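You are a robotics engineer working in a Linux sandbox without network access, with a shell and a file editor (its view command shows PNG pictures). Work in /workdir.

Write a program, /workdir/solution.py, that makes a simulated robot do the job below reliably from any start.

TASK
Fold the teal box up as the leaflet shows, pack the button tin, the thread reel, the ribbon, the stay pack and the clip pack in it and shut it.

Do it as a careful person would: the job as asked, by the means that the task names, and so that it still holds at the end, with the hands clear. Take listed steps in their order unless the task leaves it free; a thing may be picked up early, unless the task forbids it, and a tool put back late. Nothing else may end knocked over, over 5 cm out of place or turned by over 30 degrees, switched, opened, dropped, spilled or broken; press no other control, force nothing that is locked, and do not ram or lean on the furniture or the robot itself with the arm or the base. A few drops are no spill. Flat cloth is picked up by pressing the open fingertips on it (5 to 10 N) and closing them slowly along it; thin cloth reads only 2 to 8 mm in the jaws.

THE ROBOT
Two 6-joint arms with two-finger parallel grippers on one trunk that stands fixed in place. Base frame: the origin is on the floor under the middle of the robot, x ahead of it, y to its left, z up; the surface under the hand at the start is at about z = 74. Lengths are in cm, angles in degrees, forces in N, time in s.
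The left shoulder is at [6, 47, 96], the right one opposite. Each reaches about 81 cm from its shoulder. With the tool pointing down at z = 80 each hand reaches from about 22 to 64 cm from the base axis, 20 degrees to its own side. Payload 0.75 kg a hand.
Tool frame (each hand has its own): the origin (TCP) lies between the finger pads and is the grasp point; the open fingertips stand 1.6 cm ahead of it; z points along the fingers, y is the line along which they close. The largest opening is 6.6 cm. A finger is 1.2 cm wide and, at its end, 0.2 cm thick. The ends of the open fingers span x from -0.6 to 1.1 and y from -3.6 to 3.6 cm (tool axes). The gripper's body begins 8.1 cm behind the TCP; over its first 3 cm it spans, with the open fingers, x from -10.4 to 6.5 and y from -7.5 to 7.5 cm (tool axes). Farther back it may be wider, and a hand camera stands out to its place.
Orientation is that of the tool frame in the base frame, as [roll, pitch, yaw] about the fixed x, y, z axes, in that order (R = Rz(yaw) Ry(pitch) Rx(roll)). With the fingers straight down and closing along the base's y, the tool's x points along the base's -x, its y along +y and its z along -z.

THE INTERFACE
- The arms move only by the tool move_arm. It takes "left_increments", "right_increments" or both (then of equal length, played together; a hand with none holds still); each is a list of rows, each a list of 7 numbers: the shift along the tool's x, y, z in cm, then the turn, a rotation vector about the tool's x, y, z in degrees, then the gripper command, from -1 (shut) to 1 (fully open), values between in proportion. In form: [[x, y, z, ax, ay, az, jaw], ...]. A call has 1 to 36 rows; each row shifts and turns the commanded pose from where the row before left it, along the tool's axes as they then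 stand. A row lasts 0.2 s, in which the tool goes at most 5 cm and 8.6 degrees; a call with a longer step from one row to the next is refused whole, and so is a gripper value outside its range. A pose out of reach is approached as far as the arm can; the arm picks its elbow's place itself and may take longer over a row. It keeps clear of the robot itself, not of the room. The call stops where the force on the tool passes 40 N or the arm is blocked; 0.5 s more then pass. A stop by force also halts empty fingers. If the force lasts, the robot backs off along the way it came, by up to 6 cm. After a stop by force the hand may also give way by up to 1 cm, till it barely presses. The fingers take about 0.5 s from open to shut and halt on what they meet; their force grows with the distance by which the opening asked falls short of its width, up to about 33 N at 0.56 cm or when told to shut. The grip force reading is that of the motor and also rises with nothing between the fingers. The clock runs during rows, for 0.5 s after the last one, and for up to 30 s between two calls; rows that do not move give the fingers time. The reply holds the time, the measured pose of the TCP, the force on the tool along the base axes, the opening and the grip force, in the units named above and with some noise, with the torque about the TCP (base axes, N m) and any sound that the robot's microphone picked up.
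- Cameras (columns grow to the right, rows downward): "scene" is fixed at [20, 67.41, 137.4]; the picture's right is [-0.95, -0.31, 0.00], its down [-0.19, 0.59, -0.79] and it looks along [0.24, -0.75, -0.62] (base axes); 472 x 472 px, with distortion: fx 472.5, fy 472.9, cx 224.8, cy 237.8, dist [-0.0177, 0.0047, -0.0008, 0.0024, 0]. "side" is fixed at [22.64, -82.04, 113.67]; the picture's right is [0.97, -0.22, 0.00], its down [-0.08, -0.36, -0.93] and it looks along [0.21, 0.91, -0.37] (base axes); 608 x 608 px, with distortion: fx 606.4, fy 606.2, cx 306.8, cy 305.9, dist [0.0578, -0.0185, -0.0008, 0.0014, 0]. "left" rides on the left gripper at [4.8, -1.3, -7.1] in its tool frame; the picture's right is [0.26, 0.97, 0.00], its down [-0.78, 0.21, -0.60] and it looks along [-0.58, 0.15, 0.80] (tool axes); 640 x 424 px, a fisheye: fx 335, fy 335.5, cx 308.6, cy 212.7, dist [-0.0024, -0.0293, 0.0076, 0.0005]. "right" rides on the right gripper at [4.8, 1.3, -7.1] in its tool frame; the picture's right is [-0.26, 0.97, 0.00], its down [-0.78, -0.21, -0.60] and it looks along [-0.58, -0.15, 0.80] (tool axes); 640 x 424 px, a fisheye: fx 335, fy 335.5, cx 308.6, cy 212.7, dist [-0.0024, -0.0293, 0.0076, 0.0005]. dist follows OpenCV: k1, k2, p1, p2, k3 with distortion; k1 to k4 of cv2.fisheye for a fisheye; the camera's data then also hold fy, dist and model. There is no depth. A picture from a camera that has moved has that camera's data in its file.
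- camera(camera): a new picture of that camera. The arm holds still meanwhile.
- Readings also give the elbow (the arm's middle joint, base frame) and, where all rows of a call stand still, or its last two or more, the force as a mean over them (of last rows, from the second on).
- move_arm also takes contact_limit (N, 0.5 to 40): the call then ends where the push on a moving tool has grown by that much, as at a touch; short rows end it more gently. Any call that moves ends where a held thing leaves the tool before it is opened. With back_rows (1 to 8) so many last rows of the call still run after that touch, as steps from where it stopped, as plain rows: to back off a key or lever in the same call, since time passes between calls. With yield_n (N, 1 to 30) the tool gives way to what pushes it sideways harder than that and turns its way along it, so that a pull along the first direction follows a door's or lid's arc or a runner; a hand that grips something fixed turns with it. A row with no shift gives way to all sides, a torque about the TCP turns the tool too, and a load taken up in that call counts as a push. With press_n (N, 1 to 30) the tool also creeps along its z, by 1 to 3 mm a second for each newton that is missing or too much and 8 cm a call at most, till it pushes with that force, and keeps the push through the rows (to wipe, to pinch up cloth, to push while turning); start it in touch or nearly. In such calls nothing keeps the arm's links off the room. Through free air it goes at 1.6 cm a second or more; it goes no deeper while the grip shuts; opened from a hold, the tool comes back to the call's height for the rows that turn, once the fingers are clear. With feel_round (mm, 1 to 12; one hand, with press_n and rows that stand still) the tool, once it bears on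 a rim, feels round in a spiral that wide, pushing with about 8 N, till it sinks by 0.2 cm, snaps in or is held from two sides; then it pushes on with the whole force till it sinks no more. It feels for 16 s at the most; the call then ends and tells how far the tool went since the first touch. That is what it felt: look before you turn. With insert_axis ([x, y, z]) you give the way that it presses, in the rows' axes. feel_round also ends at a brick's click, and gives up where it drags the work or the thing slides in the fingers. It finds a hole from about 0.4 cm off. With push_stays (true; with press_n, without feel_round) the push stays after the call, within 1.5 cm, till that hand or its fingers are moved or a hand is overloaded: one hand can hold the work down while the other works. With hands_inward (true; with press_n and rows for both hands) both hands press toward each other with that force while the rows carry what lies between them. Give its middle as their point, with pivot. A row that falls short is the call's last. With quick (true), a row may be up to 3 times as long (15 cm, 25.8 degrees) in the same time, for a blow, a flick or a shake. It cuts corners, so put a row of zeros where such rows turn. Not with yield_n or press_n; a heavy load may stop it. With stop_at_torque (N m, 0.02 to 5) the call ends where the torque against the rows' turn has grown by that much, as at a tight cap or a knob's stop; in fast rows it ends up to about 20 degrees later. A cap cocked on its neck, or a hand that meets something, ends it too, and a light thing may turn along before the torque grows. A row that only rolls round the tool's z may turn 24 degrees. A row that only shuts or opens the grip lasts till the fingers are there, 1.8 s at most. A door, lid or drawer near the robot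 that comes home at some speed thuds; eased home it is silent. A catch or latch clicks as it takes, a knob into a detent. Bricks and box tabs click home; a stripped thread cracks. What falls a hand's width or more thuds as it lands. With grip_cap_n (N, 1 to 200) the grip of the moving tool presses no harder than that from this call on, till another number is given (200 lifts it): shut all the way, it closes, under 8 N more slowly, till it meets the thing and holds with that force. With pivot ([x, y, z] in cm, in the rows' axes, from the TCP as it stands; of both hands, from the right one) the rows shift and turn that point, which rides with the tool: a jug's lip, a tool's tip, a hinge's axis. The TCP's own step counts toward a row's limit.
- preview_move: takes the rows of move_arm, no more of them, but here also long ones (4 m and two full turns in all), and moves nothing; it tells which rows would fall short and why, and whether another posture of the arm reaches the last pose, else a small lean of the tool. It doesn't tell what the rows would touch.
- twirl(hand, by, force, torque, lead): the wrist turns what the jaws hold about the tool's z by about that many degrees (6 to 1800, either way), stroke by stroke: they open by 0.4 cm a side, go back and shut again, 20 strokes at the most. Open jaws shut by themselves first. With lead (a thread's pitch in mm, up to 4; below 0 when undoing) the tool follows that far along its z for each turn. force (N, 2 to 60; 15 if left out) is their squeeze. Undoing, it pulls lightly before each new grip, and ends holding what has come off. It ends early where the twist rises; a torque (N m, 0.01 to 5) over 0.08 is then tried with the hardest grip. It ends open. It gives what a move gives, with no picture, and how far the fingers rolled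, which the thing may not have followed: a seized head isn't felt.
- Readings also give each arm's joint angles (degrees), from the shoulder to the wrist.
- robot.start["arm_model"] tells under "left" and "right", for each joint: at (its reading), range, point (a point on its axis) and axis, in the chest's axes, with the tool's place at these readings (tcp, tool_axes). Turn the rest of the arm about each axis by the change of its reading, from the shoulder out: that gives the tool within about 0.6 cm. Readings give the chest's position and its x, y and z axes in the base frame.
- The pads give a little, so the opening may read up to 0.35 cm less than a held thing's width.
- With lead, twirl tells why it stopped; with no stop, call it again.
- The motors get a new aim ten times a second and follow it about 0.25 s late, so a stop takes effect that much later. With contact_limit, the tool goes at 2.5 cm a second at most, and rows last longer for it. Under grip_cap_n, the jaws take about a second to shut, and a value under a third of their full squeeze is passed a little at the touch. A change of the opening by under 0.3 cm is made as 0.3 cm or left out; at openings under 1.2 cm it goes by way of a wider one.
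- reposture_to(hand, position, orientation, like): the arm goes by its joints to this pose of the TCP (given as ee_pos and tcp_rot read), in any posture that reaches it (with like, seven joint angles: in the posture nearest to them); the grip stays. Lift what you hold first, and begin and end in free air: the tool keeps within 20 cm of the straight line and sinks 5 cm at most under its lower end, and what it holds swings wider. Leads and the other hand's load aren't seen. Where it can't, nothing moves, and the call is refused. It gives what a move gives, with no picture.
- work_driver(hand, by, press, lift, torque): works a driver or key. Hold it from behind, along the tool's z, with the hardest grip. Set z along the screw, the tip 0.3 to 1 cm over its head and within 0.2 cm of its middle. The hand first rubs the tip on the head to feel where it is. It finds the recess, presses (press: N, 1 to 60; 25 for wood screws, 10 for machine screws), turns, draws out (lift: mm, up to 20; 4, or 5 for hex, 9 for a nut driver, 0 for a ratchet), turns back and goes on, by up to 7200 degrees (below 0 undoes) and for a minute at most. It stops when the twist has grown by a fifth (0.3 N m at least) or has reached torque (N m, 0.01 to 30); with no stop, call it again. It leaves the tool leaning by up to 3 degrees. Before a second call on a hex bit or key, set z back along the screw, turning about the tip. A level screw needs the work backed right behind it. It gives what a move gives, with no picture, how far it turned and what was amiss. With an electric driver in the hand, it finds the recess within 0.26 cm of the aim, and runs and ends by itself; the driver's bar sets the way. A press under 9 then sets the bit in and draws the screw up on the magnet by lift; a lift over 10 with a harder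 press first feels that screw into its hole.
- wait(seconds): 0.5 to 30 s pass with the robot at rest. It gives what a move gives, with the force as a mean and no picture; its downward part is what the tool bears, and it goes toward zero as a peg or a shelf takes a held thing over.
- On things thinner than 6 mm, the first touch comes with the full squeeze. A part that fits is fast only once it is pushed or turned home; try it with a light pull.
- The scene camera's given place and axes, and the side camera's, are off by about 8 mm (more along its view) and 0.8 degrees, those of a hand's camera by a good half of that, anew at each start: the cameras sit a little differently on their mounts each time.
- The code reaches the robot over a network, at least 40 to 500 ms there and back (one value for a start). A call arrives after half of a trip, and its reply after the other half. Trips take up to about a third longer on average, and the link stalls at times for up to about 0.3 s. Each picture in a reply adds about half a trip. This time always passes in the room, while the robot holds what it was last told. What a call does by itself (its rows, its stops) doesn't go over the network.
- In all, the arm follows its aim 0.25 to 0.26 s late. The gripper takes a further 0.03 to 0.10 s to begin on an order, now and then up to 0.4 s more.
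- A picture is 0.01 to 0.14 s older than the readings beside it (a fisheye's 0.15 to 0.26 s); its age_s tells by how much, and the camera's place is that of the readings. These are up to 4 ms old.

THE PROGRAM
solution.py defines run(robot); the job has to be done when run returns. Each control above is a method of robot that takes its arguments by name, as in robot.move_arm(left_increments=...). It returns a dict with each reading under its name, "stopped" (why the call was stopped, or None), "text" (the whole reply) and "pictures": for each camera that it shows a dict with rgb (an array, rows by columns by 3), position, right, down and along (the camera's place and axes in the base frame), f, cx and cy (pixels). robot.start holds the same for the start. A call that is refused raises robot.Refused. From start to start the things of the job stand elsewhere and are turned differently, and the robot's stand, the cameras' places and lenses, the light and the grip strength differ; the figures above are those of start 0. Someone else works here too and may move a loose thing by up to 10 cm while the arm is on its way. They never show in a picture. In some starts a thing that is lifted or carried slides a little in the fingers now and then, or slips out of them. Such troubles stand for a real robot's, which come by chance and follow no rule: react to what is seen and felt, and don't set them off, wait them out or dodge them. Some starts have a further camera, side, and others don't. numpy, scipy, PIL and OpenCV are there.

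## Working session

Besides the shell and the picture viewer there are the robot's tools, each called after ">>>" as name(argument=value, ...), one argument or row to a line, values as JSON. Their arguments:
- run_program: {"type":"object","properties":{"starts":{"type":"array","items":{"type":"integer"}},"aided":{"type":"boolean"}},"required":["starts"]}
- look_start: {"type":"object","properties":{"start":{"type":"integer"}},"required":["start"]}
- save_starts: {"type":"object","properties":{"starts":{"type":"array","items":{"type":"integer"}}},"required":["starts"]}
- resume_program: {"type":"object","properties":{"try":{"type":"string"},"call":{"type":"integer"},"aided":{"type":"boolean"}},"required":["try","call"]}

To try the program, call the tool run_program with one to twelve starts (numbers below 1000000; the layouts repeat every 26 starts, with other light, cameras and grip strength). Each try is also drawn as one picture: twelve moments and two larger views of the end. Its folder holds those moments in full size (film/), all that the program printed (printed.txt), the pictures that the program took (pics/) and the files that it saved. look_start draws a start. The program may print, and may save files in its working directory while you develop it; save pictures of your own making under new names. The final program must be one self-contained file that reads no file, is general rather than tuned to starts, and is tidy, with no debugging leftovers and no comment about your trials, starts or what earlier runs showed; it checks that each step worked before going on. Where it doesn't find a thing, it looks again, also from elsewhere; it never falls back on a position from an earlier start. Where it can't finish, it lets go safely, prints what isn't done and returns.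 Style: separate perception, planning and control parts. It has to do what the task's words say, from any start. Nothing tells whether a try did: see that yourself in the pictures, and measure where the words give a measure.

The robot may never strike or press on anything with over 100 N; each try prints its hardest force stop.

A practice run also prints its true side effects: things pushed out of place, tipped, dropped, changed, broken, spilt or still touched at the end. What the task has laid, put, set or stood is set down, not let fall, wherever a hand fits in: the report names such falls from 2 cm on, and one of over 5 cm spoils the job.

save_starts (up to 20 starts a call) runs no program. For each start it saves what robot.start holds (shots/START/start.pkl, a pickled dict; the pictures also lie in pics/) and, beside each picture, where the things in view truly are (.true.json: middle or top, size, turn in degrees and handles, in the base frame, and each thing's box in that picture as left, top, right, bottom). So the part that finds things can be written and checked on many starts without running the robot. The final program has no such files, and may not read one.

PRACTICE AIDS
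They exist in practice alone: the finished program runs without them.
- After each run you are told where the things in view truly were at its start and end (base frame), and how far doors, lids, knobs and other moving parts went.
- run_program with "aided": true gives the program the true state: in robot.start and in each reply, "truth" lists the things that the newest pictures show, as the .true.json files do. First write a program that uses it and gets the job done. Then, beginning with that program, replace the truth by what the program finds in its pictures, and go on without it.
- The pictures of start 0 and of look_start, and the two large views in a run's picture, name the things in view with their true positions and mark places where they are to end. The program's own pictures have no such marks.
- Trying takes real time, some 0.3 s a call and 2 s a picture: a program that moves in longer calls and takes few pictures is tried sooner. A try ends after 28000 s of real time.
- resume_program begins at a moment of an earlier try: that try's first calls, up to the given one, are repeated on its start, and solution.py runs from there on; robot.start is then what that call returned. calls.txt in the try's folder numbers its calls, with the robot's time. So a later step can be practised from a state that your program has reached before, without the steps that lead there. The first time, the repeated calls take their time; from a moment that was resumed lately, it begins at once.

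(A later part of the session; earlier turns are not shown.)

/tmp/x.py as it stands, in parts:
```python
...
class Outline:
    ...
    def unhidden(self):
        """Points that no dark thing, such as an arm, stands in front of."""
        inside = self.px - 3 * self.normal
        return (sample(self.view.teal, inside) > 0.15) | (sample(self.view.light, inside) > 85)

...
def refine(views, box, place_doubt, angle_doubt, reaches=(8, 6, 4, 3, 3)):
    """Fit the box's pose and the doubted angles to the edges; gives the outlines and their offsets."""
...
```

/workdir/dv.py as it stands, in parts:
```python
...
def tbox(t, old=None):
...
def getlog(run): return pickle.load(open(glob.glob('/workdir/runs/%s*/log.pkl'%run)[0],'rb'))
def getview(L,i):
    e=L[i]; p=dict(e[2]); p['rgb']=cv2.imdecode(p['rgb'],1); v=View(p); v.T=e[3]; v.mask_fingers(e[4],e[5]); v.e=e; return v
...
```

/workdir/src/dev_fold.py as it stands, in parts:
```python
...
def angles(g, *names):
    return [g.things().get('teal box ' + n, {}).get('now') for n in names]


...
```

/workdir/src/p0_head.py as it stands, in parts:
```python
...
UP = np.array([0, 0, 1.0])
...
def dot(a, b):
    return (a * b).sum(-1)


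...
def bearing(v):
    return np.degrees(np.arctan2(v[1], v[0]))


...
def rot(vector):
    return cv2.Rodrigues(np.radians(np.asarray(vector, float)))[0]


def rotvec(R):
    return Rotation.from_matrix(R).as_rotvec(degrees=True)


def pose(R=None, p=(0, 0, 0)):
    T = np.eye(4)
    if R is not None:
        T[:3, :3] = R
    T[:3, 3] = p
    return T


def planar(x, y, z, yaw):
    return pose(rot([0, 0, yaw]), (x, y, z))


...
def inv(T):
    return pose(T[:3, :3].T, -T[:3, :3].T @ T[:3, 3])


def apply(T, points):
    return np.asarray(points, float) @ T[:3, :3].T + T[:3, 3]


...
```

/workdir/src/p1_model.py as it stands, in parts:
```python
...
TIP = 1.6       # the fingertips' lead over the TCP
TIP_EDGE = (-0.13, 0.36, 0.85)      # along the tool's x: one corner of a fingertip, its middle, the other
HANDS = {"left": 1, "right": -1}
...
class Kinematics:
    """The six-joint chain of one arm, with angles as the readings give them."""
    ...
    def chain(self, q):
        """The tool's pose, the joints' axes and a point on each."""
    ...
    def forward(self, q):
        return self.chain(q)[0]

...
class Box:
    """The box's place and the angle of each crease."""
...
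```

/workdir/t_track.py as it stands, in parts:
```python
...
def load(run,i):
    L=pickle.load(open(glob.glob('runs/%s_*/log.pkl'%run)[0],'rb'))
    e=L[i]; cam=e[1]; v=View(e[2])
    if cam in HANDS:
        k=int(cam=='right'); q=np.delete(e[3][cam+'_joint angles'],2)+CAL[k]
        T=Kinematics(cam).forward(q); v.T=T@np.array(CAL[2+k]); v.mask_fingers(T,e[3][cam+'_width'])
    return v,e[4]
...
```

```bash
cd /workdir && cat > t_cal3.py <<'E'
exec(open('/workdir/dv.py').read())
import copy
for run in sys.argv[1:]:
    L=getlog(run); print(run)
    views=[i for i,e in enumerate(L) if e[0]=='view']
    old=None; out=[]
    for i in views:
        v=getview(L,i); e=L[i]
        tb=old=tbox(e[6],old)
        b=Box(tb.T,tb.angles)
        try:
            (o,),(off,)=refine([v],b,(2,2,1,3,3,4),{n:2.0 for n,a in tb.angles.items() if abs(a)>1},(30,20,12,8,5,3,3))
        except Exception as x: print(i,'fail'); continue
        C=tb.T@inv(b.T)@v.T   # true camera
        d=inv(v.T)@C
        n=(np.abs(off)<1.5).sum(); m=(o.unhidden()&~(np.abs(off)<1.5)).sum()
        print(i,e[1][0],'q',e[7].round(0),'n',n,m,'dp',(C[:3,3]-v.T[:3,3]),'dr',rotvec(C[:3,:3]@v.T[:3,:3].T), 'rms %.2f'%np.sqrt(np.nanmean(off[np.abs(off)<1.5]**2)))
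        out.append((e[1],e[7],C,inv(e[4])@v.T,n,m,i))
    pickle.dump(out,open('/tmp/cal_%s.pkl'%run,'wb'))
E
python3 t_cal3.py 058_start0 058_start22 058_start7; grep -h "cal" runs/058_*/printed.txt
```

```text
058_start0
5 l q [ 65.  40.  41.   0. 100.  64.] n 382 29 dp [-0.4  -0.39 -0.84] dr [ 1.95 -3.68  0.94] rms 0.39
7 r q [17. -8. 98. -0. 91. 17.] n 116 13 dp [ 0.36 -0.54 -0.04] dr [-1.11  0.2   1.32] rms 0.54
10 l q [ 59.  12. 110.  -7.  33.  14.] n 226 32 dp [-0.23 -0.4  -0.43] dr [ 1.55 -2.56 -1.22] rms 0.44
13 l q [ 68.  20. 106. -35.  37.   8.] n 204 6 dp [-0.1  -0.45 -0.07] dr [ 0.47 -2.71 -1.56] rms 0.20
16 l q [ 39.  22. 108.  48.  33. -23.] n 146 41 dp [-0.54 -0.25 -0.36] dr [ 2.34 -0.9  -1.72] rms 0.25
20 r q [64. 22. 94. -9. 39. 19.] n 294 33 dp [-0.26  0.41 -0.36] dr [-1.28 -2.29  1.6 ] rms 0.33
23 r q [ 72.  31.  88. -32.  44.   6.] n 233 31 dp [-0.2   0.58 -0.11] dr [-1.19 -2.15  1.56] rms 0.24
26 r q [46. 29. 95. 40. 34. -8.] n 178 11 dp [-0.32  0.33 -0.34] dr [-1.4  -1.72  1.79] rms 0.26
30 l q [ 28.   7. 121.  33.  38. -69.] n 235 65 dp [-0.64 -0.43 -0.12] dr [ 0.33 -0.38  0.09] rms 0.40
32 r q [ 44.  27.  92.  17.  33. -25.] n 241 24 dp [-0.7   0.54 -0.05] dr [ 0.07 -0.04 -0.81] rms 0.34
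39 l q [ 31. -28. 141.  15.  43. -26.] n 312 49 dp [-0.53 -0.41 -0.54] dr [ 0.32 -0.53 -0.23] rms 0.39
41 r q [ 48. -11. 126.   3.  40.  -1.] n 359 32 dp [-0.81  0.67 -0.13] dr [-0.05 -0.17 -0.9 ] rms 0.35
45 l q [ 28.   8. 121.  33.  38. -69.] n 236 62 dp [-0.64 -0.42 -0.12] dr [ 0.38 -0.38  0.01] rms 0.40
47 r q [ 43.  27.  93.  17.  33. -25.] n 243 21 dp [-0.69  0.52 -0.08] dr [-0.02 -0.07 -0.75] rms 0.33
54 l q [ 32. -27. 140.  14.  44. -24.] n 313 48 dp [-0.53 -0.37 -0.56] dr [ 0.32 -0.5  -0.24] rms 0.39
56 r q [ 48. -11. 126.   4.  40.  -2.] n 358 32 dp [-0.82  0.64 -0.1 ] dr [-0.12 -0.19 -0.93] rms 0.35
67 l q [ 32. -27. 140.  15.  44. -26.] n 312 49 dp [-0.51 -0.41 -0.54] dr [ 0.3  -0.53 -0.2 ] rms 0.39
69 r q [ 48. -11. 126.   3.  40.  -1.] n 356 33 dp [-0.79  0.67 -0.09] dr [-0.06 -0.26 -1.  ] rms 0.36
80 l q [ 32. -27. 140.  14.  44. -25.] n 316 44 dp [-0.51 -0.38 -0.56] dr [ 0.29 -0.52 -0.25] rms 0.40
82 r q [ 48. -11. 126.   4.  40.  -1.] n 362 29 dp [-0.82  0.63 -0.14] dr [-0.08 -0.18 -0.91] rms 0.35
86 l q [ 28.   8. 120.  33.  38. -69.] n 237 63 dp [-0.66 -0.42 -0.11] dr [ 0.36 -0.37  0.06] rms 0.41
88 r q [ 44.  27.  92.  16.  33. -24.] n 241 27 dp [-0.69  0.52 -0.07] dr [-0.03 -0.07 -0.74] rms 0.32
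058_start22
5 l q [ 58.  50.  22.   0. 108.  58.] n 361 29 dp [-0.13  0.88  0.35] dr [-2.82  2.26 -0.56] rms 0.34
7 r q [ 29.  -8. 111.  -0.  78.  28.] n 85 2 dp [-0.28  0.48  0.49] dr [ 0.76  1.06 -1.23] rms 0.32
10 l q [47. 23. 92.  2. 39. -4.] n 232 31 dp [0.17 0.47 0.16] dr [-2.87  1.8   1.53] rms 0.41
13 l q [ 56.  29.  92. -26.  36. -11.] n 209 35 dp [-0.13  0.54 -0.08] dr [-2.35  1.97  1.93] rms 0.37
16 l q [ 32.  36.  83.  39.  46. -17.] n 126 18 dp [0.58 0.39 0.55] dr [-2.87  1.24  2.1 ] rms 0.21
20 r q [52. 31. 80. -1. 44.  3.] n 294 19 dp [-0.07  0.15  0.15] dr [ 0.58  1.11 -1.56] rms 0.29
23 r q [ 60.  37.  76. -24.  44. -11.] n 222 19 dp [ 0.04 -0.04  0.12] dr [ 0.54  1.36 -1.76] rms 0.24
26 r q [37. 42. 71. 35. 47. -8.] n 189 4 dp [0.27 0.03 0.43] dr [ 1.14  1.14 -1.23] rms 0.29
30 l q [ 22.  30.  86.  23.  52. -68.] n 262 26 dp [ 0.16  0.27 -0.11] dr [-0.13  0.27 -0.25] rms 0.37
32 r q [ 40.  32.  84.  15.  37. -31.] n 287 19 dp [-0.1   0.43 -0.1 ] dr [-0.07 -0.11 -0.31] rms 0.27
39 l q [  4.   9. 120.  29.  49. -93.] n 271 26 dp [-0.38  0.2  -0.19] dr [-0.09 -0.08  0.45] rms 0.39
41 r q [57. 47. 57.  1. 46. -6.] n 281 19 dp [-0.04  0.22 -0.07] dr [-0.04 -0.08  0.45] rms 0.28
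46 l q [ 46.  15. 111.  -3.  55. -47.] n 182 29 dp [-0.04  0.26 -0.14] dr [-0.2   0.22  0.39] rms 0.15
54 l q [ 46.  16. 110.  -3.  55. -46.] n 183 28 dp [ 0.05  0.54 -0.1 ] dr [-0.22  0.26 -0.53] rms 0.16
62 l q [ 46.  16. 110.  -3.  55. -47.] n 183 30 dp [ 0.12  0.48 -0.1 ] dr [-0.28  0.21 -0.51] rms 0.16
70 l q [ 45.  17. 109.  -3.  55. -47.] n 172 31 dp [-0.08  0.33 -0.1 ] dr [-0.21  0.28  0.33] rms 0.14
78 l q [ 45.  18. 108.  -3.  55. -47.] n 170 25 dp [ 0.07  0.54 -0.06] dr [-0.19  0.39 -0.51] rms 0.17
87 l q [ 45.  18. 107.  -3.  56. -48.] n 104 24 dp [ 0.11  0.52 -0.08] dr [-0.15  0.33 -0.42] rms 0.13
96 l q [ 34. -26. 139.   7.  44. -23.] n 460 26 dp [-0.08  0.23 -0.34] dr [-0.26 -0.22 -0.02] rms 0.44
98 r q [ 48. -10. 124.  -0.  41.  -3.] n 187 39 dp [ 0.16  0.42 -0.05] dr [-0.09 -0.23  0.15] rms 0.26
102 l q [  7.  21. 101.  26.  53. -86.] n 238 26 dp [-0.39  0.21 -0.26] dr [-0.04 -0.19  0.4 ] rms 0.38
104 r q [ 50.  53.  45.   5.  53. -13.] n 248 21 dp [-0.06  0.27 -0.1 ] dr [0.02 0.07 0.26] rms 0.32
111 l q [  4.   8. 120.  29.  49. -93.] n 239 26 dp [ 0.    0.28 -0.22] dr [-0.11 -0.24 -0.36] rms 0.36
113 r q [56. 46. 58.  2. 45. -6.] n 248 19 dp [-0.19  0.42 -0.06] dr [-0.02  0.02 -0.44] rms 0.28
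118 l q [ 46.  15. 113.  -3.  53. -46.] n 111 27 dp [-0.35  0.42 -0.09] dr [-0.12 -0.14  0.12] rms 0.33
127 l q [ 33. -26. 139.   8.  45. -24.] n 423 35 dp [-0.04  0.43 -0.35] dr [-0.18 -0.28 -0.41] rms 0.43
129 r q [ 49. -10. 125.  -0.  40.  -3.] n 173 41 dp [-0.23  0.67 -0.11] dr [-0.03 -0.26 -0.34] rms 0.24
133 l q [  4.  17. 109.  28.  52. -91.] n 245 25 dp [-0.16  0.29 -0.26] dr [-0.06 -0.24 -0.16] rms 0.37
135 r q [ 53.  52.  48.   4.  51. -10.] n 253 24 dp [-0.22  0.35 -0.09] dr [-0.06  0.08 -0.22] rms 0.29
142 l q [  4.   9. 120.  29.  49. -94.] n 246 25 dp [-0.36  0.25 -0.23] dr [-0.1  -0.25  0.36] rms 0.36
144 r q [56. 47. 57.  1. 46. -6.] n 251 21 dp [-0.07  0.35 -0.07] dr [-0.03  0.02  0.25] rms 0.26
149 l q [ 46.  14. 114.  -3.  53. -46.] n 104 38 dp [-0.54  0.35  0.08] dr [0.03 0.04 0.74] rms 0.38
158 l q [ 33. -26. 139.   7.  45. -24.] n 413 40 dp [-0.01  0.51 -0.37] dr [-0.19 -0.35 -0.59] rms 0.42
160 r q [ 48. -11. 125.   0.  40.  -3.] n 170 42 dp [-0.32  0.69 -0.04] dr [ 0.05 -0.23 -0.46] rms 0.18
164 l q [  5.  16. 109.  28.  51. -90.] n 238 30 dp [-0.13  0.31 -0.25] dr [-0.06 -0.28 -0.27] rms 0.37
166 r q [ 53.  51.  50.   4.  50. -10.] n 261 19 dp [-0.26  0.42 -0.07] dr [-0.03  0.06 -0.37] rms 0.27
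173 l q [  4.   9. 120.  30.  49. -94.] n 242 26 dp [-0.03  0.27 -0.21] dr [-0.11 -0.32 -0.25] rms 0.33
175 r q [57. 46. 57.  1. 47. -5.] n 257 23 dp [-0.16  0.41 -0.08] dr [-0.05  0.04 -0.37] rms 0.25
180 l q [ 46.  13. 114.  -3.  53. -46.] n 190 50 dp [ 0.1   0.51 -0.05] dr [-0.17  0.3  -0.52] rms 0.22
184 l q [ 29.  43.  63.  -3.  74. -64.] n 136 6 dp [ 0.09  0.54 -0.22] dr [-0.13  0.34 -0.34] rms 0.19
192 l q [ 29.  45.  60.  -3.  76. -63.] n 123 4 dp [ 0.08  0.55 -0.3 ] dr [-0.22  0.49 -0.36] rms 0.15
200 l q [ 29.  44.  61.  -3.  75. -63.] n 115 5 dp [-0.03  0.59 -0.36] dr [-0.31  0.41  0.42] rms 0.16
209 l q [ 30.  43.  63.  -3.  74. -63.] n 110 2 dp [ 0.03  0.52 -0.21] dr [-0.23  0.28 -0.41] rms 0.20
216 l q [ 30.  43.  65.  -3.  74. -63.] n 67 6 dp [-0.03  0.53 -0.16] dr [-0.19  0.22 -0.39] rms 0.16
223 l q [ 30.  42.  66.  -3.  73. -62.] n 55 3 dp [-0.77  0.64  0.05] dr [ 0.03 -0.57  0.96] rms 0.33
228 r q [ 26.   3. 114.  -2.  58.   6.] n 22 1 dp [0.05 0.13 0.12] dr [-0.08  0.15 -0.11] rms 0.07
231 r q [ -1.   6. 122.  23.  45. -78.] n 0 0 dp [0. 0. 0.] dr [0. 0. 0.] rms nan
234 r q [ 42.   4. 132. -37.  29.  70.] n 12 2 dp [ 0.05 -0.06 -0.06] dr [ 0.06 -0.01  0.05] rms 0.09
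058_start7
5 l q [ 57.  42.  34.   0. 106.  56.] n 382 13 dp [-0.21  0.75 -0.12] dr [-0.45  0.46 -2.83] rms 0.37
7 r q [ 25.  -5. 105.  -0.  81.  25.] n 84 1 dp [-0.02  0.06 -0.03] dr [ 0.   -0.43  0.32] rms 0.46
10 l q [ 50.  16. 104.  -0.  35.  -0.] n 234 35 dp [ 0.33  0.48 -0.13] dr [ 0.28 -0.42 -1.99] rms 0.38
13 l q [ 60.  23. 102. -31.  34.  -3.] n 210 34 dp [ 0.23  0.4  -0.18] dr [ 0.89 -0.48 -1.43] rms 0.36
16 l q [ 33.  29.  96.  44.  41. -22.] n 133 1 dp [0.29 0.41 0.06] dr [-0.31 -0.96 -1.51] rms 0.17
20 r q [57. 29. 82. -5. 44. 10.] n 264 39 dp [-0.31  0.47  0.04] dr [ 0.01 -0.81  0.19] rms 0.29
23 r q [ 65.  36.  78. -27.  46.  -4.] n 257 21 dp [-0.3   0.31  0.1 ] dr [ 0.23 -0.5   0.39] rms 0.20
26 r q [41. 38. 79. 36. 42. -6.] n 248 14 dp [-0.26  0.34 -0.  ] dr [-0.2  -0.85  0.19] rms 0.36
30 l q [ 20.  27.  90.  25.  52. -67.] n 257 27 dp [-0.15 -0.23 -0.01] dr [-0.22 -0.24 -0.17] rms 0.43
32 r q [ 45.  30.  88.  13.  34. -23.] n 266 32 dp [-0.21  0.2   0.04] dr [-0.06 -0.02 -0.53] rms 0.26
39 l q [  4.   8. 120.  31.  48. -90.] n 273 35 dp [-0.31 -0.32 -0.01] dr [-0.28 -0.38  0.37] rms 0.40
41 r q [55. 45. 58.  4. 47. -6.] n 271 29 dp [-0.14  0.08  0.03] dr [-0.08 -0.06 -0.14] rms 0.30
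46 l q [ 46.  14. 114.  -1.  52. -46.] n 189 36 dp [-0.23 -0.07 -0.05] dr [-0.02 -0.22  0.24] rms 0.16
54 l q [ 46.  15. 112.  -1.  53. -47.] n 187 35 dp [-0.17 -0.08 -0.05] dr [ 0.01 -0.2   0.07] rms 0.16
62 l q [ 45.  15. 111.  -1.  53. -47.] n 175 38 dp [-0.19 -0.04 -0.03] dr [ 0.03 -0.22  0.04] rms 0.15
71 l q [ 46.  16. 111.  -1.  54. -46.] n 102 31 dp [-0.12 -0.04  0.03] dr [ 0.11 -0.07 -0.05] rms 0.10
79 l q [ 33. -27. 139.  10.  44. -21.] n 398 46 dp [-0.25 -0.08 -0.43] dr [-0.11 -0.69 -0.15] rms 0.45
81 r q [ 47. -11. 125.   2.  41.  -3.] n 198 44 dp [-0.38  0.29 -0.  ] dr [-0.13 -0.3  -0.56] rms 0.25
85 l q [  5.  14. 112.  31.  50. -87.] n 221 26 dp [-0.17 -0.4  -0.04] dr [-0.18 -0.43  0.17] rms 0.32
87 r q [53. 46. 59.  5. 47. -8.] n 238 21 dp [-0.08  0.1   0.03] dr [ 0.    0.14 -0.45] rms 0.25
94 l q [  4.   8. 120.  31.  48. -90.] n 225 27 dp [ 0.03 -0.27 -0.1 ] dr [-0.23 -0.46 -0.27] rms 0.31
96 r q [55. 46. 58.  3. 47. -5.] n 240 21 dp [-0.2   0.22  0.04] dr [-0.01  0.14 -0.83] rms 0.25
101 l q [ 46.  13. 115.  -1.  52. -44.] n 107 32 dp [-0.07  0.15 -0.04] dr [-0.04 -0.19 -0.58] rms 0.12
110 l q [ 33. -27. 139.  10.  44. -21.] n 409 43 dp [-0.2   0.07 -0.41] dr [-0.12 -0.65 -0.54] rms 0.46
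112 r q [ 48. -10. 126.   2.  41.  -3.] n 185 40 dp [-0.65  0.43 -0.07] dr [-0.09 -0.31 -0.81] rms 0.17
116 l q [  4.  15. 109.  30.  51. -88.] n 221 30 dp [-0.21 -0.4   0.03] dr [-0.05 -0.43  0.06] rms 0.36
118 r q [52. 50. 51.  5. 50. -9.] n 253 19 dp [-0.26  0.11  0.03] dr [ 0.05  0.16 -0.72] rms 0.31
125 l q [  4.   9. 120.  32.  49. -91.] n 227 27 dp [-0.17 -0.32 -0.06] dr [-0.16 -0.53 -0.01] rms 0.36
127 r q [55. 46. 58.  3. 46. -5.] n 247 25 dp [-0.19  0.17  0.07] dr [ 0.01  0.19 -0.66] rms 0.29
132 l q [ 46.  13. 115.  -0.  52. -44.] n 119 34 dp [-0.37  0.07  0.05] dr [ 0.15 -0.3  -0.13] rms 0.42
141 l q [ 33. -27. 139.  10.  44. -21.] n 409 38 dp [-0.21  0.05 -0.42] dr [-0.13 -0.67 -0.32] rms 0.47
143 r q [ 47. -10. 125.   2.  41.  -3.] n 189 39 dp [-0.42  0.39 -0.04] dr [-0.04 -0.29 -0.61] rms 0.20
147 l q [  4.  15. 110.  30.  51. -88.] n 232 25 dp [-0.28 -0.31 -0.02] dr [-0.13 -0.61  0.1 ] rms 0.42
149 r q [52. 50. 50.  5. 51. -9.] n 256 18 dp [-0.16  0.14  0.05] dr [-0.04  0.14 -0.55] rms 0.31
156 l q [  4.   8. 120.  31.  48. -90.] n 231 28 dp [-0.27 -0.31 -0.06] dr [-0.14 -0.58  0.21] rms 0.37
158 r q [55. 46. 57.  3. 47. -5.] n 253 19 dp [-0.15  0.2   0.17] dr [ 0.09  0.   -0.43] rms 0.30
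163 l q [ 47.  14. 114.  -1.  53. -42.] n 147 67 dp [-0.23  0.05  0.01] dr [ 0.06 -0.23 -0.08] rms 0.25
167 l q [ 29.  44.  61.  -1.  75. -60.] n 128 6 dp [-0.1  -0.04 -0.05] dr [-0.13  0.05 -0.01] rms 0.18
175 l q [ 29.  45.  60.  -1.  75. -60.] n 123 5 dp [-0.1  -0.01 -0.01] dr [-0.12  0.2  -0.06] rms 0.17
183 l q [ 29.  43.  63.  -1.  74. -60.] n 126 5 dp [-0.06 -0.07 -0.07] dr [-0.18  0.1  -0.24] rms 0.16
191 l q [ 29.  43.  63.  -1.  74. -59.] n 108 5 dp [-0.15  0.   -0.11] dr [-0.22  0.23  0.2 ] rms 0.16
199 l q [ 30.  39.  70.  -1.  71. -58.] n 110 6 dp [-0.06 -0.09 -0.18] dr [-0.3   0.11 -0.52] rms 0.15
208 l q [ 30.  38.  72.  -1.  70. -58.] n 104 1 dp [-0.21  0.09 -0.07] dr [-0.28 -0.16  0.47] rms 0.22
217 l q [ 33. -27. 139.  10.  44. -21.] n 224 2 dp [-0.15 -0.03 -0.21] dr [-0.24 -0.23  0.23] rms 0.43
219 r q [ 47. -10. 125.   2.  41.  -3.] n 103 25 dp [-0.04  0.18  0.11] dr [-0.03 -0.22 -0.01] rms 0.19
224 l q [  4.  -4. 137.  34.  44. -94.] n 215 30 dp [-0.38 -0.29 -0.07] dr [-0.18 -0.45  0.65] rms 0.31
226 r q [62. 38. 73. -2. 40.  4.] n 212 7 dp [-0.07  0.15  0.06] dr [-0.01  0.07  0.02] rms 0.33
233 l q [  4.   8. 120.  31.  48. -90.] n 216 24 dp [-0.44 -0.25 -0.01] dr [-0.15 -0.49  0.64] rms 0.40
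235 r q [55. 46. 58.  3. 46. -5.] n 201 14 dp [-0.08  0.15  0.05] dr [-0.05 -0.01  0.03] rms 0.33
240 l q [ 30.  38.  73.  -1.  69. -56.] n 114 3 dp [-0.27  0.09  0.05] dr [-0.09 -0.26  0.4 ] rms 0.23
249 l q [ 33. -27. 139.  10.  44. -21.] n 228 14 dp [-0.12 -0.02 -0.19] dr [-0.07 -0.47 -0.3 ] rms 0.47
251 r q [ 47. -10. 125.   2.  41.  -3.] n 118 48 dp [-0.22  0.04  0.07] dr [ 0.28  0.09 -0.4 ] rms 0.25
256 l q [  6.  -3. 134.  33.  45. -91.] n 216 27 dp [-0.09 -0.25 -0.07] dr [-0.19 -0.43 -0.  ] rms 0.35
258 r q [60. 39. 71.  0. 40.  1.] n 208 13 dp [-0.22  0.22  0.04] dr [ 0.02 -0.01 -0.58] rms 0.27
265 l q [  4.   8. 120.  32.  48. -91.] n 216 24 dp [-0.5  -0.4  -0.05] dr [-0.15 -0.54  0.63] rms 0.37
267 r q [55. 46. 58.  4. 46. -5.] n 208 8 dp [-0.09  0.06  0.04] dr [0.   0.02 0.07] rms 0.33
272 l q [ 29.  41.  68.  -0.  71. -58.] n 96 0 dp [-0.28  0.02  0.05] dr [-0.13 -0.19  0.42] rms 0.21
279 l q [ 29.  42.  66.  -1.  72. -59.] n 48 1 dp [-0.11 -0.09  0.04] dr [-0.09 -0.17 -0.47] rms 0.20
288 l q [ 33. -27. 139.  10.  44. -21.] n 279 39 dp [-0.2  -0.05 -0.23] dr [-0.11 -0.47 -0.12] rms 0.46
290 r q [ 47. -10. 125.   2.  41.  -2.] n 122 30 dp [ 0.73 -0.85  0.42] dr [0.9  1.28 0.8 ] rms 0.24
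295 l q [  5.  -1. 132.  34.  45. -92.] n 233 29 dp [-0.28 -0.29 -0.03] dr [-0.16 -0.47  0.2 ] rms 0.41
297 r q [59. 40. 69.  1. 41.  0.] n 231 13 dp [-0.26  0.17  0.05] dr [-0.04 -0.01 -0.43] rms 0.39
304 l q [  3.   9. 120.  32.  48. -91.] n 227 30 dp [-0.23 -0.27 -0.04] dr [-0.18 -0.35  0.24] rms 0.41
306 r q [55. 46. 57.  3. 47. -5.] n 220 9 dp [-0.19  0.15  0.06] dr [-0.04  0.07 -0.37] rms 0.39
311 l q [ 30.  40.  68.  -1.  71. -57.] n 59 1 dp [-0.24  0.02  0.03] dr [-0.07 -0.13  0.09] rms 0.21
319 l q [ 33. -26. 139.  10.  44. -21.] n 363 14 dp [-0.21 -0.21 -0.22] dr [ 0.04 -0.5   0.11] rms 0.57
321 r q [ 47. -10. 126.   2.  41.  -3.] n 158 51 dp [-0.24  0.13  0.18] dr [ 0.02 -0.01 -0.31] rms 0.30
325 l q [  5.   7. 122.  32.  47. -90.] n 234 27 dp [-0.25 -0.28 -0.04] dr [-0.15 -0.45  0.21] rms 0.43
327 r q [56. 44. 62.  3. 45. -5.] n 233 12 dp [-0.23  0.16  0.01] dr [-0.01  0.02 -0.33] rms 0.40
332 l q [ 29.  40.  68.  -1.  72. -57.] n 60 1 dp [-0.19  0.04  0.02] dr [-0.09 -0.07  0.05] rms 0.19
  cal [41.88  2.92] 11.7 [ 0.63  0.9  -1.35 -3.5   0.47  1.68] [ 0.13  0.31 -0.46 -1.93  0.16 -1.6 ] [226, 204, 149, 294, 233, 178]
Traceback (most recent call last):
Traceback (most recent call last):/workdir/t_cal3.py:17: RuntimeWarning: Mean of empty slice
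```

```bash
cd /workdir && cat > t_cal4.py <<'E'
exec(open('/workdir/dv.py').read())
def weight(kin,q):
    T, axes, points = kin.chain(q)
    middles = np.array([(points[1] + points[2]) / 2, (points[2] + points[3]) / 2, points[3] + 8 * T[:3, 2]])
    masses = np.array([[0, 0, 0], [0.8, 0.9, 1], [0, 0.9, 1], [0, 0, 1], [0, 0, 1], [0, 0, 0]])
    return dot(dot(np.cross(middles - points[:, None], -UP), axes[:, None]), masses) / [1, 90, 45, 6, 6, 1]
for run in sys.argv[1:]:
    D=pickle.load(open('/tmp/cal_%s.pkl'%run,'rb'))
    for hand in HANDS:
        kin=Kinematics(hand); S=[]
        for d in D:
            if d[0]==hand and d[4]>=80 and d[5]<0.33*d[4] and d[6]!=290 and all(np.abs(d[1]-s[1]).max()>4 for s in S): S.append(d)
        def res(x):
            r=[]
            for h,q,C,M,n,m,i in S:
                K=kin.forward(q+x[:6]+weight(kin,q)*np.r_[0,x[12:16],0])@M@pose(rot(x[9:12]),x[6:9])
                r.append(np.r_[(C[:3,3]-K[:3,3]),rotvec(C[:3,:3]@K[:3,:3].T)])
            return np.array(r)
        W=np.array([.1,.1,.04,.12,.12,.35])
        for tag,pm,ps in (('off',1e-3,1e-3),('+sag',1e-3,1),('+mount',1,1e-3),('both',1,1)):
            pri=np.r_[2,2,2,3,3,3,np.array([.2,.2,.2,.6,.6,.6])*pm,np.ones(4)*ps]
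            f=least_squares(lambda x:np.r_[(res(x)/W).ravel(),x/pri],np.zeros(16),x_scale=pri)
            print(run[4:],hand[0],len(S),'%-6s'%tag,'rms',res(f.x).std(0),'off',f.x[:6],'' if pm<1 else f.x[6:12],'' if ps<1 else f.x[12:])
E
python3 t_cal4.py 058_start0 058_start22 058_start7
```

```text
start0 l 6 off    rms [0.09 0.23 0.15 0.21 0.14 0.31] off [ 1.45  0.53 -0.27 -4.06 -0.22  1.95]  
start0 l 6 +sag   rms [0.06 0.23 0.09 0.14 0.13 0.37] off [ 1.46  0.26 -2.03 -4.12 -0.26  1.97]  [ 0.24  2.17 -0.88 -0.31]
start0 l 6 +mount rms [0.13 0.17 0.11 0.13 0.11 0.19] off [ 1.26  0.24 -0.17 -3.73  0.13  1.83] [-0.19 -0.07  0.24 -0.29  0.22  0.27] 
start0 l 6 both   rms [0.11 0.19 0.08 0.09 0.14 0.22] off [ 1.29 -0.28 -0.99 -3.86 -0.05  1.94] [-0.16 -0.12  0.25 -0.09  0.21  0.23] [ 0.46  1.07 -0.46  0.22]
start0 r 6 off    rms [0.22 0.28 0.1  0.33 0.4  0.19] off [ 0.89  0.57 -0.57 -1.94  0.1  -0.97]  
start0 r 6 +sag   rms [0.24 0.27 0.09 0.41 0.24 0.2 ] off [ 0.9   0.6  -1.37 -1.95  0.39 -0.95]  [-0.03  0.88 -0.24 -0.87]
start0 r 6 +mount rms [0.21 0.31 0.07 0.26 0.24 0.29] off [ 0.63  0.45 -0.54 -0.54  0.06 -1.69] [ 0.05 -0.08  0.06 -0.22 -0.88 -0.8 ] 
start0 r 6 both   rms [0.21 0.32 0.07 0.26 0.22 0.32] off [ 0.64  0.41 -0.59 -0.64 -0.13 -1.63] [ 0.06 -0.04  0.01 -0.04 -0.85 -0.78] [ 0.05  0.2  -0.51 -0.32]
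start22 l 11 off    rms [0.17 0.23 0.06 0.17 0.23 0.38] off [-1.13 -0.68  0.97  3.63 -0.98 -0.49]  
start22 l 11 +sag   rms [0.17 0.23 0.05 0.18 0.2  0.4 ] off [-1.13 -0.77  1.07  3.57 -0.97 -0.52]  [ 0.07 -0.04 -0.43 -0.35]
start22 l 11 +mount rms [0.15 0.2  0.07 0.09 0.22 0.37] off [-1.04 -0.89  1.03  3.46 -0.9  -0.43] [ 0.12 -0.07  0.11  0.01 -0.12 -0.18] 
start22 l 11 both   rms [0.16 0.19 0.06 0.1  0.17 0.37] off [-1.03 -1.52  1.44  3.42 -0.94 -0.45] [ 0.15 -0.13  0.17  0.13 -0.13 -0.22] [ 0.47 -0.28 -0.42 -0.07]
start22 r 9 off    rms [0.12 0.12 0.09 0.1  0.15 0.32] off [-0.36 -0.06 -0.34  1.32  0.66  0.35]  
start22 r 9 +sag   rms [0.12 0.13 0.09 0.07 0.13 0.32] off [-0.36  0.11 -0.57  1.33  0.93  0.35]  [-0.12  0.19  0.09 -0.51]
start22 r 9 +mount rms [0.11 0.12 0.08 0.08 0.14 0.34] off [-0.43 -0.06 -0.58  1.76  1.02  0.07] [-0.03 -0.15  0.05 -0.19 -0.31 -0.19] 
start22 r 9 both   rms [0.12 0.1  0.07 0.08 0.15 0.36] off [-0.42  0.32 -0.54  1.52  1.19  0.23] [-0.02 -0.2  -0.03 -0.1  -0.17 -0.07] [-0.22 -0.33  0.3  -0.19]
start7 l 13 off    rms [0.12 0.19 0.11 0.19 0.26 0.29] off [-0.36 -0.23  0.5   1.01 -0.32 -2.92]  
start7 l 13 +sag   rms [0.14 0.16 0.08 0.16 0.17 0.37] off [-0.35 -0.41 -0.66  0.81 -0.39 -2.89]  [ 0.09  1.58 -1.25 -0.62]
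start7 l 13 +mount rms [0.15 0.11 0.1  0.13 0.22 0.32] off [-0.51 -0.46  0.55  0.93  0.11 -2.72] [-0.06 -0.    0.26 -0.29  0.05  0.23] 
start7 l 13 both   rms [0.15 0.1  0.07 0.14 0.16 0.32] off [-0.47 -0.88 -0.36  0.82  0.01 -2.68] [-0.03 -0.05  0.28 -0.15 -0.01  0.15] [ 0.28  1.27 -0.6  -0.36]
start7 r 11 off    rms [0.1  0.09 0.02 0.13 0.15 0.21] off [ 0.6  -0.06 -0.05 -0.63 -0.38  0.12]  
start7 r 11 +sag   rms [0.1  0.09 0.02 0.14 0.14 0.21] off [ 0.6   0.02 -0.29 -0.63 -0.33  0.13]  [-0.06  0.21  0.25 -0.06]
start7 r 11 +mount rms [0.09 0.1  0.03 0.09 0.13 0.23] off [ 0.5  -0.13  0.07 -0.17 -0.69 -0.15] [ 0.03 -0.01  0.    0.17 -0.32 -0.28] 
start7 r 11 both   rms [0.09 0.09 0.03 0.09 0.12 0.23] off [ 0.49 -0.39  0.19 -0.08 -0.63 -0.2 ] [ 0.03 -0.03  0.07  0.1  -0.36 -0.31] [ 0.16 -0.05  0.16  0.07]
```

```bash
cd /workdir && cat > t_cal5.py <<'E'
exec(open('/workdir/t_cal4.py').read().split('for run in')[0])
for run in sys.argv[1:]:
    D=pickle.load(open('/tmp/cal_%s.pkl'%run,'rb')); L=getlog(run)
    for hand in HANDS:
        kin=Kinematics(hand); S=[]
        lead={}; cur=np.zeros(6); prev=None
        for i,e in enumerate(L):
            if e[0]=='call':
                q=np.delete(e[3][hand+'_joint angles'],2) if hand+'_joint angles' in e[3] else prev
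                if prev is not None: cur=np.clip(cur+(q-prev)/0.4,-1,1)
                prev=q
            lead[i]=cur.copy()
        for d in D:
            if d[0]==hand and d[4]>=80 and d[5]<0.33*d[4] and d[6]!=290 and all(np.abs(d[1]-s[1]).max()>4 or np.abs(lead[d[6]]-lead[s[6]]).max()>1 for s in S): S.append(d)
        def res(x):
            r=[]
            for h,q,C,M,n,m,i in S:
                K=kin.forward(q+x[:6]+weight(kin,q)*np.r_[0,x[12:16],0]+lead[i]*x[16:22])@M@pose(rot(x[9:12]),x[6:9])
                r.append(np.r_[(C[:3,3]-K[:3,3]),rotvec(C[:3,:3]@K[:3,:3].T)])
            return np.array(r)
        W=np.array([.08,.08,.04,.12,.12,.35])
        for tag,pm,ps,pb in (('off',1e-3,1e-3,1e-3),('+play',1e-3,1e-3,1),('all',1,1,1)):
            pri=np.r_[2,2,2,3,3,3,np.array([.2,.2,.2,.6,.6,.6])*pm,np.ones(4)*ps,np.ones(6)*.4*pb]
            f=least_squares(lambda x:np.r_[(res(x)/W).ravel(),x/pri],np.zeros(22),x_scale=pri)
            print(run[4:],hand[0],len(S),'%-6s'%tag,'rms',res(f.x).std(0),'' if pb<1 else f.x[16:],'' if pm<1 else f.x[6:12],'' if ps<1 else f.x[12:16])
E
python3 t_cal5.py 058_start0 058_start22 058_start7
```

```text
start0 l 8 off    rms [0.11 0.25 0.13 0.24 0.13 0.27]   
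start0 l 8 +play  rms [0.14 0.23 0.06 0.18 0.17 0.45] [-0.1  -0.24 -0.14  0.26 -0.14  0.23]  
start0 l 8 all    rms [0.12 0.17 0.03 0.09 0.14 0.22] [-0.   -0.2  -0.07  0.07  0.    0.08] [-0.15 -0.07  0.33 -0.09  0.28  0.27] [ 0.48 -0.75 -0.3  -0.09]
start0 r 8 off    rms [0.26 0.28 0.09 0.36 0.38 0.23]   
start0 r 8 +play  rms [0.23 0.27 0.08 0.38 0.38 0.35] [0.21 0.08 0.03 0.23 0.06 0.2 ]  
start0 r 8 all    rms [0.22 0.29 0.07 0.26 0.19 0.32] [ 0.16 -0.04  0.04  0.22 -0.    0.21] [ 0.19 -0.1   0.12 -0.19 -0.84 -0.89] [ 0.41  0.61  0.06 -0.21]
start22 l 13 off    rms [0.16 0.21 0.07 0.18 0.23 0.36]   
start22 l 13 +play  rms [0.16 0.22 0.06 0.17 0.18 0.36] [0.05 0.05 0.05 0.1  0.18 0.1 ]  
start22 l 13 all    rms [0.13 0.16 0.07 0.13 0.16 0.36] [ 0.16 -0.   -0.05  0.06  0.02  0.12] [ 0.19 -0.18  0.28  0.1  -0.11 -0.24] [ 0.63  0.05 -0.16  0.02]
start22 r 12 off    rms [0.18 0.15 0.11 0.09 0.16 0.3 ]   
start22 r 12 +play  rms [0.16 0.16 0.1  0.09 0.18 0.33] [-0.09  0.01  0.09  0.05 -0.03 -0.05]  
start22 r 12 all    rms [0.15 0.13 0.09 0.12 0.15 0.35] [-0.04  0.02  0.04  0.11 -0.01  0.01] [ 0.13 -0.29  0.02  0.05 -0.11 -0.16] [-0.11  0.16  0.77 -0.36]
start7 l 22 off    rms [0.11 0.18 0.1  0.2  0.24 0.33]   
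start7 l 22 +play  rms [0.12 0.17 0.09 0.2  0.2  0.33] [-0.01  0.04  0.12  0.14  0.19  0.08]  
start7 l 22 all    rms [0.12 0.11 0.08 0.13 0.15 0.36] [0.03 0.   0.05 0.06 0.07 0.02] [-0.03 -0.09  0.27 -0.15  0.06  0.2 ] [ 0.31  0.59 -0.29 -0.3 ]
start7 r 13 off    rms [0.13 0.12 0.02 0.13 0.17 0.25]   
start7 r 13 +play  rms [0.12 0.11 0.02 0.14 0.15 0.23] [-0.09  0.01  0.01 -0.    0.07 -0.11]  
start7 r 13 all    rms [0.09 0.11 0.03 0.09 0.1  0.26] [-0.09  0.01  0.03  0.1   0.07 -0.03] [ 0.09 -0.01  0.02  0.22 -0.34 -0.34] [ 0.14 -0.02  0.41  0.05]
```

```bash
cd /workdir && cat > t_cal6.py <<'E'
exec(open('/workdir/dv.py').read())
K={h:Kinematics(h) for h in HANDS}
for run in sys.argv[1:]:
    D=pickle.load(open('/tmp/cal_%s.pkl'%run,'rb')); L=getlog(run)
    tb=tbox(L[5][6]).T
    for ids in ((10,13,16,20,23,26),(5,7,10,13,16,20,23,26),(5,10,13,16,20,23,26)):
      for wp,wr in ((.1,.2),(.15,.15)):
        S=[d for d in D if d[6] in ids]
        part={'left':slice(4,10),'right':slice(10,16)}
        x0=np.r_[tb[:2,3],74,bearing(tb[:2,0]),np.zeros(12)]
        doubt=np.r_[5,5,.1,10,[.9,.5,.5,2.5,.6,1.8]*2]
        def res(x):
            r=[]
            for h,q,C,M,n,m,i in S:
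                seen=K[h].forward(q+x[part[h]])@M@inv(C)@tb
                c=np.r_[apply(inv(tb),C[:3,3]+C[:3,2]*(C[2,3]-74)/-C[2,2])[:2],0]
                B=planar(*x[:4])
                r.append(np.r_[(apply(seen,c)-apply(B,c))/wp,rotvec(seen[:3,:3]@B[:3,:3].T)/wr])
            return np.concatenate(r)
        x=least_squares(lambda x:np.r_[res(x),(x-x0)/doubt],x0,loss='soft_l1',f_scale=2).x
        E={h:[] for h in HANDS}
        for h,q,C,M,n,m,i in D:
            if i>26 and n>100 and m<.33*n and i!=290:
                T=K[h].forward(q+x[part[h]])@M; E[h].append(np.r_[C[:3,3]-T[:3,3],rotvec(C[:3,:3]@T[:3,:3].T)[:2]])
        print(run[4:],len(ids),wp,wr,'box',(x-x0)[:4],*[np.sqrt(np.mean(np.square(E[h]),0)) for h in HANDS])
E
python3 t_cal6.py 058_start0 058_start22 058_start7; python3 -c "
import pickle
for s in (0,3,7,22):
    d=pickle.load(open('shots/%d/start.pkl'%s,'rb')); print({k:v for k,v in d.items() if 'chest' in k})"
```

```text
start0 6 0.1 0.2 box [0.45 0.01 0.03 0.26] [0.47 0.58 0.27 0.03 0.4 ] [0.87 0.33 0.12 0.11 0.26]
start0 6 0.15 0.15 box [ 0.58 -0.02  0.    0.23] [0.53 0.62 0.25 0.15 0.31] [0.92 0.39 0.12 0.07 0.21]
start0 8 0.1 0.2 box [ 0.29 -0.15  0.06  0.11] [0.44 0.47 0.29 0.06 0.38] [0.73 0.48 0.07 0.25 0.49]
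start0 8 0.15 0.15 box [ 0.46 -0.12  0.01  0.13] [0.52 0.53 0.27 0.08 0.33] [0.88 0.49 0.09 0.23 0.46]
start0 7 0.1 0.2 box [0.45 0.05 0.02 0.25] [0.47 0.59 0.26 0.04 0.39] [0.88 0.3  0.13 0.12 0.27]
start0 7 0.15 0.15 box [ 0.57  0.02 -0.    0.24] [0.54 0.61 0.25 0.09 0.33] [0.92 0.36 0.13 0.07 0.22]
start22 6 0.1 0.2 box [ 0.06 -0.39  0.02  0.5 ] [0.21 0.44 0.19 0.11 0.26] [0.23 0.41 0.04 0.07 0.14]
start22 6 0.15 0.15 box [ 0.01 -0.4   0.04  0.49] [0.21 0.47 0.22 0.09 0.25] [0.2  0.39 0.05 0.07 0.15]
start22 8 0.1 0.2 box [ 0.14 -0.42 -0.02  0.34] [0.27 0.46 0.17 0.11 0.25] [0.29 0.39 0.07 0.17 0.14]
start22 8 0.15 0.15 box [ 0.04 -0.47  0.03  0.35] [0.25 0.52 0.2  0.08 0.25] [0.22 0.4  0.07 0.16 0.14]
start22 7 0.1 0.2 box [ 0.12 -0.49  0.05  0.48] [0.28 0.5  0.2  0.08 0.27] [0.27 0.48 0.04 0.09 0.14]
start22 7 0.15 0.15 box [ 0.07 -0.49  0.07  0.46] [0.26 0.52 0.22 0.07 0.26] [0.23 0.45 0.06 0.08 0.14]
start7 6 0.1 0.2 box [ 0.13 -0.06  0.04  0.37] [0.26 0.22 0.16 0.26 0.37] [0.29 0.23 0.06 0.06 0.15]
start7 6 0.15 0.15 box [ 0.14 -0.08  0.05  0.4 ] [0.26 0.21 0.17 0.33 0.39] [0.29 0.24 0.06 0.05 0.15]
start7 8 0.1 0.2 box [ 0.14 -0.18  0.07  0.15] [0.31 0.19 0.18 0.21 0.3 ] [0.32 0.31 0.06 0.08 0.17]
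start7 8 0.15 0.15 box [ 0.15 -0.15  0.06  0.28] [0.29 0.2  0.17 0.23 0.32] [0.35 0.3  0.06 0.07 0.16]
start7 7 0.1 0.2 box [ 0.21 -0.16  0.05  0.32] [0.35 0.21 0.18 0.19 0.32] [0.34 0.3  0.06 0.05 0.15]
start7 7 0.15 0.15 box [ 0.19 -0.15  0.05  0.37] [0.31 0.21 0.17 0.23 0.32] [0.32 0.28 0.06 0.05 0.15]
{'chest position': [-0.02, -0.0, 96.0], 'chest axes': [[1.0, -0.0004, 0.0], [0.0004, 1.0, 0.0], [0.0, 0.0, 1.0]]}
{'chest position': [-0.02, 0.0, 95.99], 'chest axes': [[1.0, 0.0, 0.0], [0.0, 1.0, 0.0], [0.0, 0.0, 1.0]]}
{'chest position': [-0.02, 0.01, 96.01], 'chest axes': [[1.0, -0.0004, 0.0], [0.0004, 1.0, 0.0], [0.0, 0.0, 1.0]]}
{'chest position': [0.01, 0.01, 96.0], 'chest axes': [[1.0, 0.0, 0.0], [0.0, 1.0, 0.0], [0.0, 0.0, 1.0]]}
```

```bash
cd /workdir && grep -n "def overfold" -A32 src/dev_fold.py; python3 - <<'E'
exec(open('/workdir/dv.py').read())
for run in ('058_start7','058_start22'):
    L=getlog(run)
    for e in L:
        if e[0]=='call' and e[3].get('stopped'):
            print(e[1],e[3]['stopped'],e[3]['left_width'],e[3]['left_gripper_force'],e[3]['left_tcp_rot'],e[4])
E
grep -n "left the tool" runs/058_start7/calls.txt | head -3; sed -n 48,56p runs/058_start7/calls.txt | cut -c1-300
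```

```text
305:def overfold(g, arm, cr, name, top, dwell=0, a=4.5, r=3.0):
306-    ang = lambda: angles(g, name)[0]
307-    pin(arm, cr, a, 20)
308-    path = []
309-    for angle in np.linspace(70, top, 16):
310-        e = np.array([a, 0.4]) - cr.point(angle, r * np.interp(angle, [70, 110], [0.2, 1]))
311-        t, w = np.degrees(np.arctan2(-e[1], e[0])), min(6.6, np.linalg.norm(e))
312-        path.append((cr.hand(a, 0.3 + 0.2 * np.sin(np.radians(t)), t, w), w))
313-    follow(arm, path, grip_cap_n=200)
314-    out = [ang(), g.r[arm.side + '_gripper_force']]
315-    if dwell:
316-        g.r = g.robot.wait(seconds=dwell)
317-        out += [ang(), *angles(g, name.split()[0] + ' front ear', name.split()[0] + ' back ear')]
318-    follow(arm, path[-2::-2] + [(cr.hand(a, 0.3, -2.4, 6.6), 6.6)])
319-    print('overfold', name, top, dwell, out, 'kept', ang(), g.things()['teal box']['centre'], g.r['t'])
320-    unpin(arm, cr, a)
321-
322-
323-def tab_state(g, tag):
324-    fw, wt, iw = angles(g, 'front wall', 'wall top', 'inner wall')
325-    d = lambda a: np.array([-np.cos(np.radians(a)), np.sin(np.radians(a))])
326-    p = np.array([0, 0.15]) + 4.51 * d(fw) + 0.66 * d(fw + wt) + 4.53 * d(fw + wt + iw)
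327-    print(tag, fw, wt, iw, 'tab %.3f %.3f' % (p[0], p[1] - 0.15 * abs(d(fw + wt + iw)[0])), 'w', g.r['right_width'], g.r['right_gripper_force'], g.things()['teal box']['centre'])
328-
329-
330-def fold_panel(g, arm, name, point, inward, ln, side, top, cap=17, slant=0):
331-    make = lambda: Crease(g.box(), point, inward, ln, side, slant)
332-    arm.fly(make().hand(1.5, 7, -2, 6.6), 1)
333-    for _ in range(7):
334-        cr, r = make(), angles(g, name)[0]
335-        a = min(3.2, 6.6 - 0.55 - ln * np.cos(np.radians(r)))
336-        pin(arm, cr, a, 24 if r < 3 else 21)
337-        an = stroke(g, arm, cr, a, r, 26 if r < 3 else min(top, 146), name, cap if r < 3 else 8)
71 stopped in row 26 (left hand): the held thing left the tool; the commanded pose is now the measured one 2.56 2.4 [-142.8, -2.3, 88.7] 42.4 16.7 -3.0 FW0 WT0 BW0 L-0 LS139 LFE-13 LBE-13 LW0 RS0
91 stopped in row 26 (left hand): the held thing left the tool; the commanded pose is now the measured one 2.63 2.6 [-143.1, -2.4, 89.4] 42.4 16.6 -2.0 FW0 WT0 BW0 L-0 LS139 LFE-13 LBE-13 LW0 RS0
144 stopped in row 25 (left hand): the held thing left the tool; the commanded pose is now the measured one 2.41 2.0 [142.2, 1.8, 90.7] 38.9 17.3 1.0 FW0 BW0 L-0 LS80 LBE-3 RS141 RFE-14 RBE-14 RW0
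164 stopped in row 25 (left hand): the held thing left the tool; the commanded pose is now the measured one 2.38 1.8 [141.9, 1.4, 93.0] 40.4 16.8 3.0 FW0 BW0 L-0 LS80 LBE-3 RS141 RFE-12 RBE-12 RW0
189 stopped in row 27 (left hand): the held thing left the tool; the commanded pose is now the measured one 2.12 2.6 [144.0, 1.3, 91.2] 41.1 16.7 1.0 FW0 BW0 L-0 LS80 LBE-3 RS143 RFE-18 RBE-18 RW0
65 stopped in row 26 (left hand): the held thing left the tool; the commanded pose is now the measured one 2.58 2.5 [-143.7, -2.8, 85.0] 45.5 15.4 -2.0 FW0 WT0 BW0 L-0 LS144 LFE-22 LBE-22 LW0 RS0
85 stopped in row 25 (left hand): the held thing left the tool; the commanded pose is now the measured one 2.27 1.6 [-142.3, -2.8, 84.7] 42.4 17.2 -2.0 FW0 WT0 BW0 L-0 LS146 LFE-30 LBE-30 LW0 RS0
105 stopped in row 25 (left hand): the held thing left the tool; the commanded pose is now the measured one 2.54 1.5 [-142.9, -2.8, 85.7] 42.3 17.1 -2.0 FW0 WT0 BW0 L-0 LS145 LFE-27 LBE-27 LW0 RS0
48 90.0 s move_arm
49 94.0 s move_arm
50 95.9 s move_arm
51 96.1 s camera
52 99.0 s move_arm
53 99.9 s reposture_to
54 100.8 s reposture_to
55 103.1 s move_arm
56 103.2 s camera
```

```bash
cd /workdir && python3 - <<'E'
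exec(open('/workdir/dv.py').read())
for run in ('058_start7','058_start22'):
    L=getlog(run); out=[]
    for e in L:
        if e[0]=='call' and e[2]=='move_arm' and e[5]:
            for h in HANDS:
                k=Kinematics(h); g,q=e[5][h]; T=k.forward(q); G=k.forward(g); w=e[3][h+'_width']
                z=min(apply(T,[(x,s*w/2,TIP) for x in TIP_EDGE for s in (1,-1)])[:,2])-74
                zg=min(apply(G,[(x,s*w/2,TIP) for x in TIP_EDGE for s in (1,-1)])[:,2])-74
                if z<1.1 and w>6.4: 
                    zs=apply(T,[(.36,s*w/2,TIP) for s in (1,-1)])[:,2]-74
                    out.append('c%d%s x%.0f z %.2f %.2f (goal %.2f) F%.0f'%(e[1],h[0],T[0,3],*zs,zg,e[3][h+'_ft_force'][2]))
    print(run); print('\n'.join(out[:16]))
E
```

```text
058_start7
c33l x32 z 1.09 0.79 (goal 0.62) F4
c34l x32 z 0.35 0.07 (goal 0.02) F16
c39l x33 z 1.01 0.72 (goal 0.62) F4
c40l x32 z 0.36 0.08 (goal 0.02) F17
c45l x33 z 0.85 0.59 (goal 0.62) F4
c46l x33 z 0.35 0.07 (goal 0.02) F20
c70l x34 z 0.88 0.57 (goal 0.62) F4
c90l x34 z 1.02 0.74 (goal 0.62) F5
c112l x54 z 0.78 1.04 (goal 0.62) F3
c113l x54 z 0.04 0.31 (goal 0.02) F20
c118l x54 z 0.73 1.03 (goal 0.62) F3
c119l x54 z 0.05 0.31 (goal 0.02) F21
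c124l x54 z 0.65 0.93 (goal 0.62) F3
c125l x54 z 0.05 0.32 (goal 0.02) F23
c130l x52 z 0.73 0.99 (goal 0.62) F4
c131l x52 z 0.06 0.30 (goal 0.02) F22
058_start22
c33l x32 z 0.72 0.48 (goal 0.62) F4
c34l x32 z 0.40 0.17 (goal 0.02) F26
c39l x32 z 0.79 0.54 (goal 0.62) F4
c40l x33 z 0.41 0.15 (goal 0.02) F23
c45l x33 z 0.75 0.48 (goal 0.62) F3
c46l x33 z 0.42 0.16 (goal 0.02) F19
c51l x34 z 0.85 0.56 (goal 0.62) F4
c52l x34 z 0.42 0.15 (goal 0.02) F19
c57l x35 z 1.04 0.74 (goal 0.62) F3
c58l x35 z 0.44 0.17 (goal 0.02) F20
c64l x37 z 1.00 0.72 (goal 0.62) F4
c84l x35 z 1.02 0.73 (goal 0.62) F4
c104l x35 z 0.84 0.57 (goal 0.62) F3
c126l x54 z 0.28 0.61 (goal 0.62) F6
c132l x54 z 0.77 1.04 (goal 0.62) F3
c133l x54 z 0.28 0.52 (goal 0.02) F20
```

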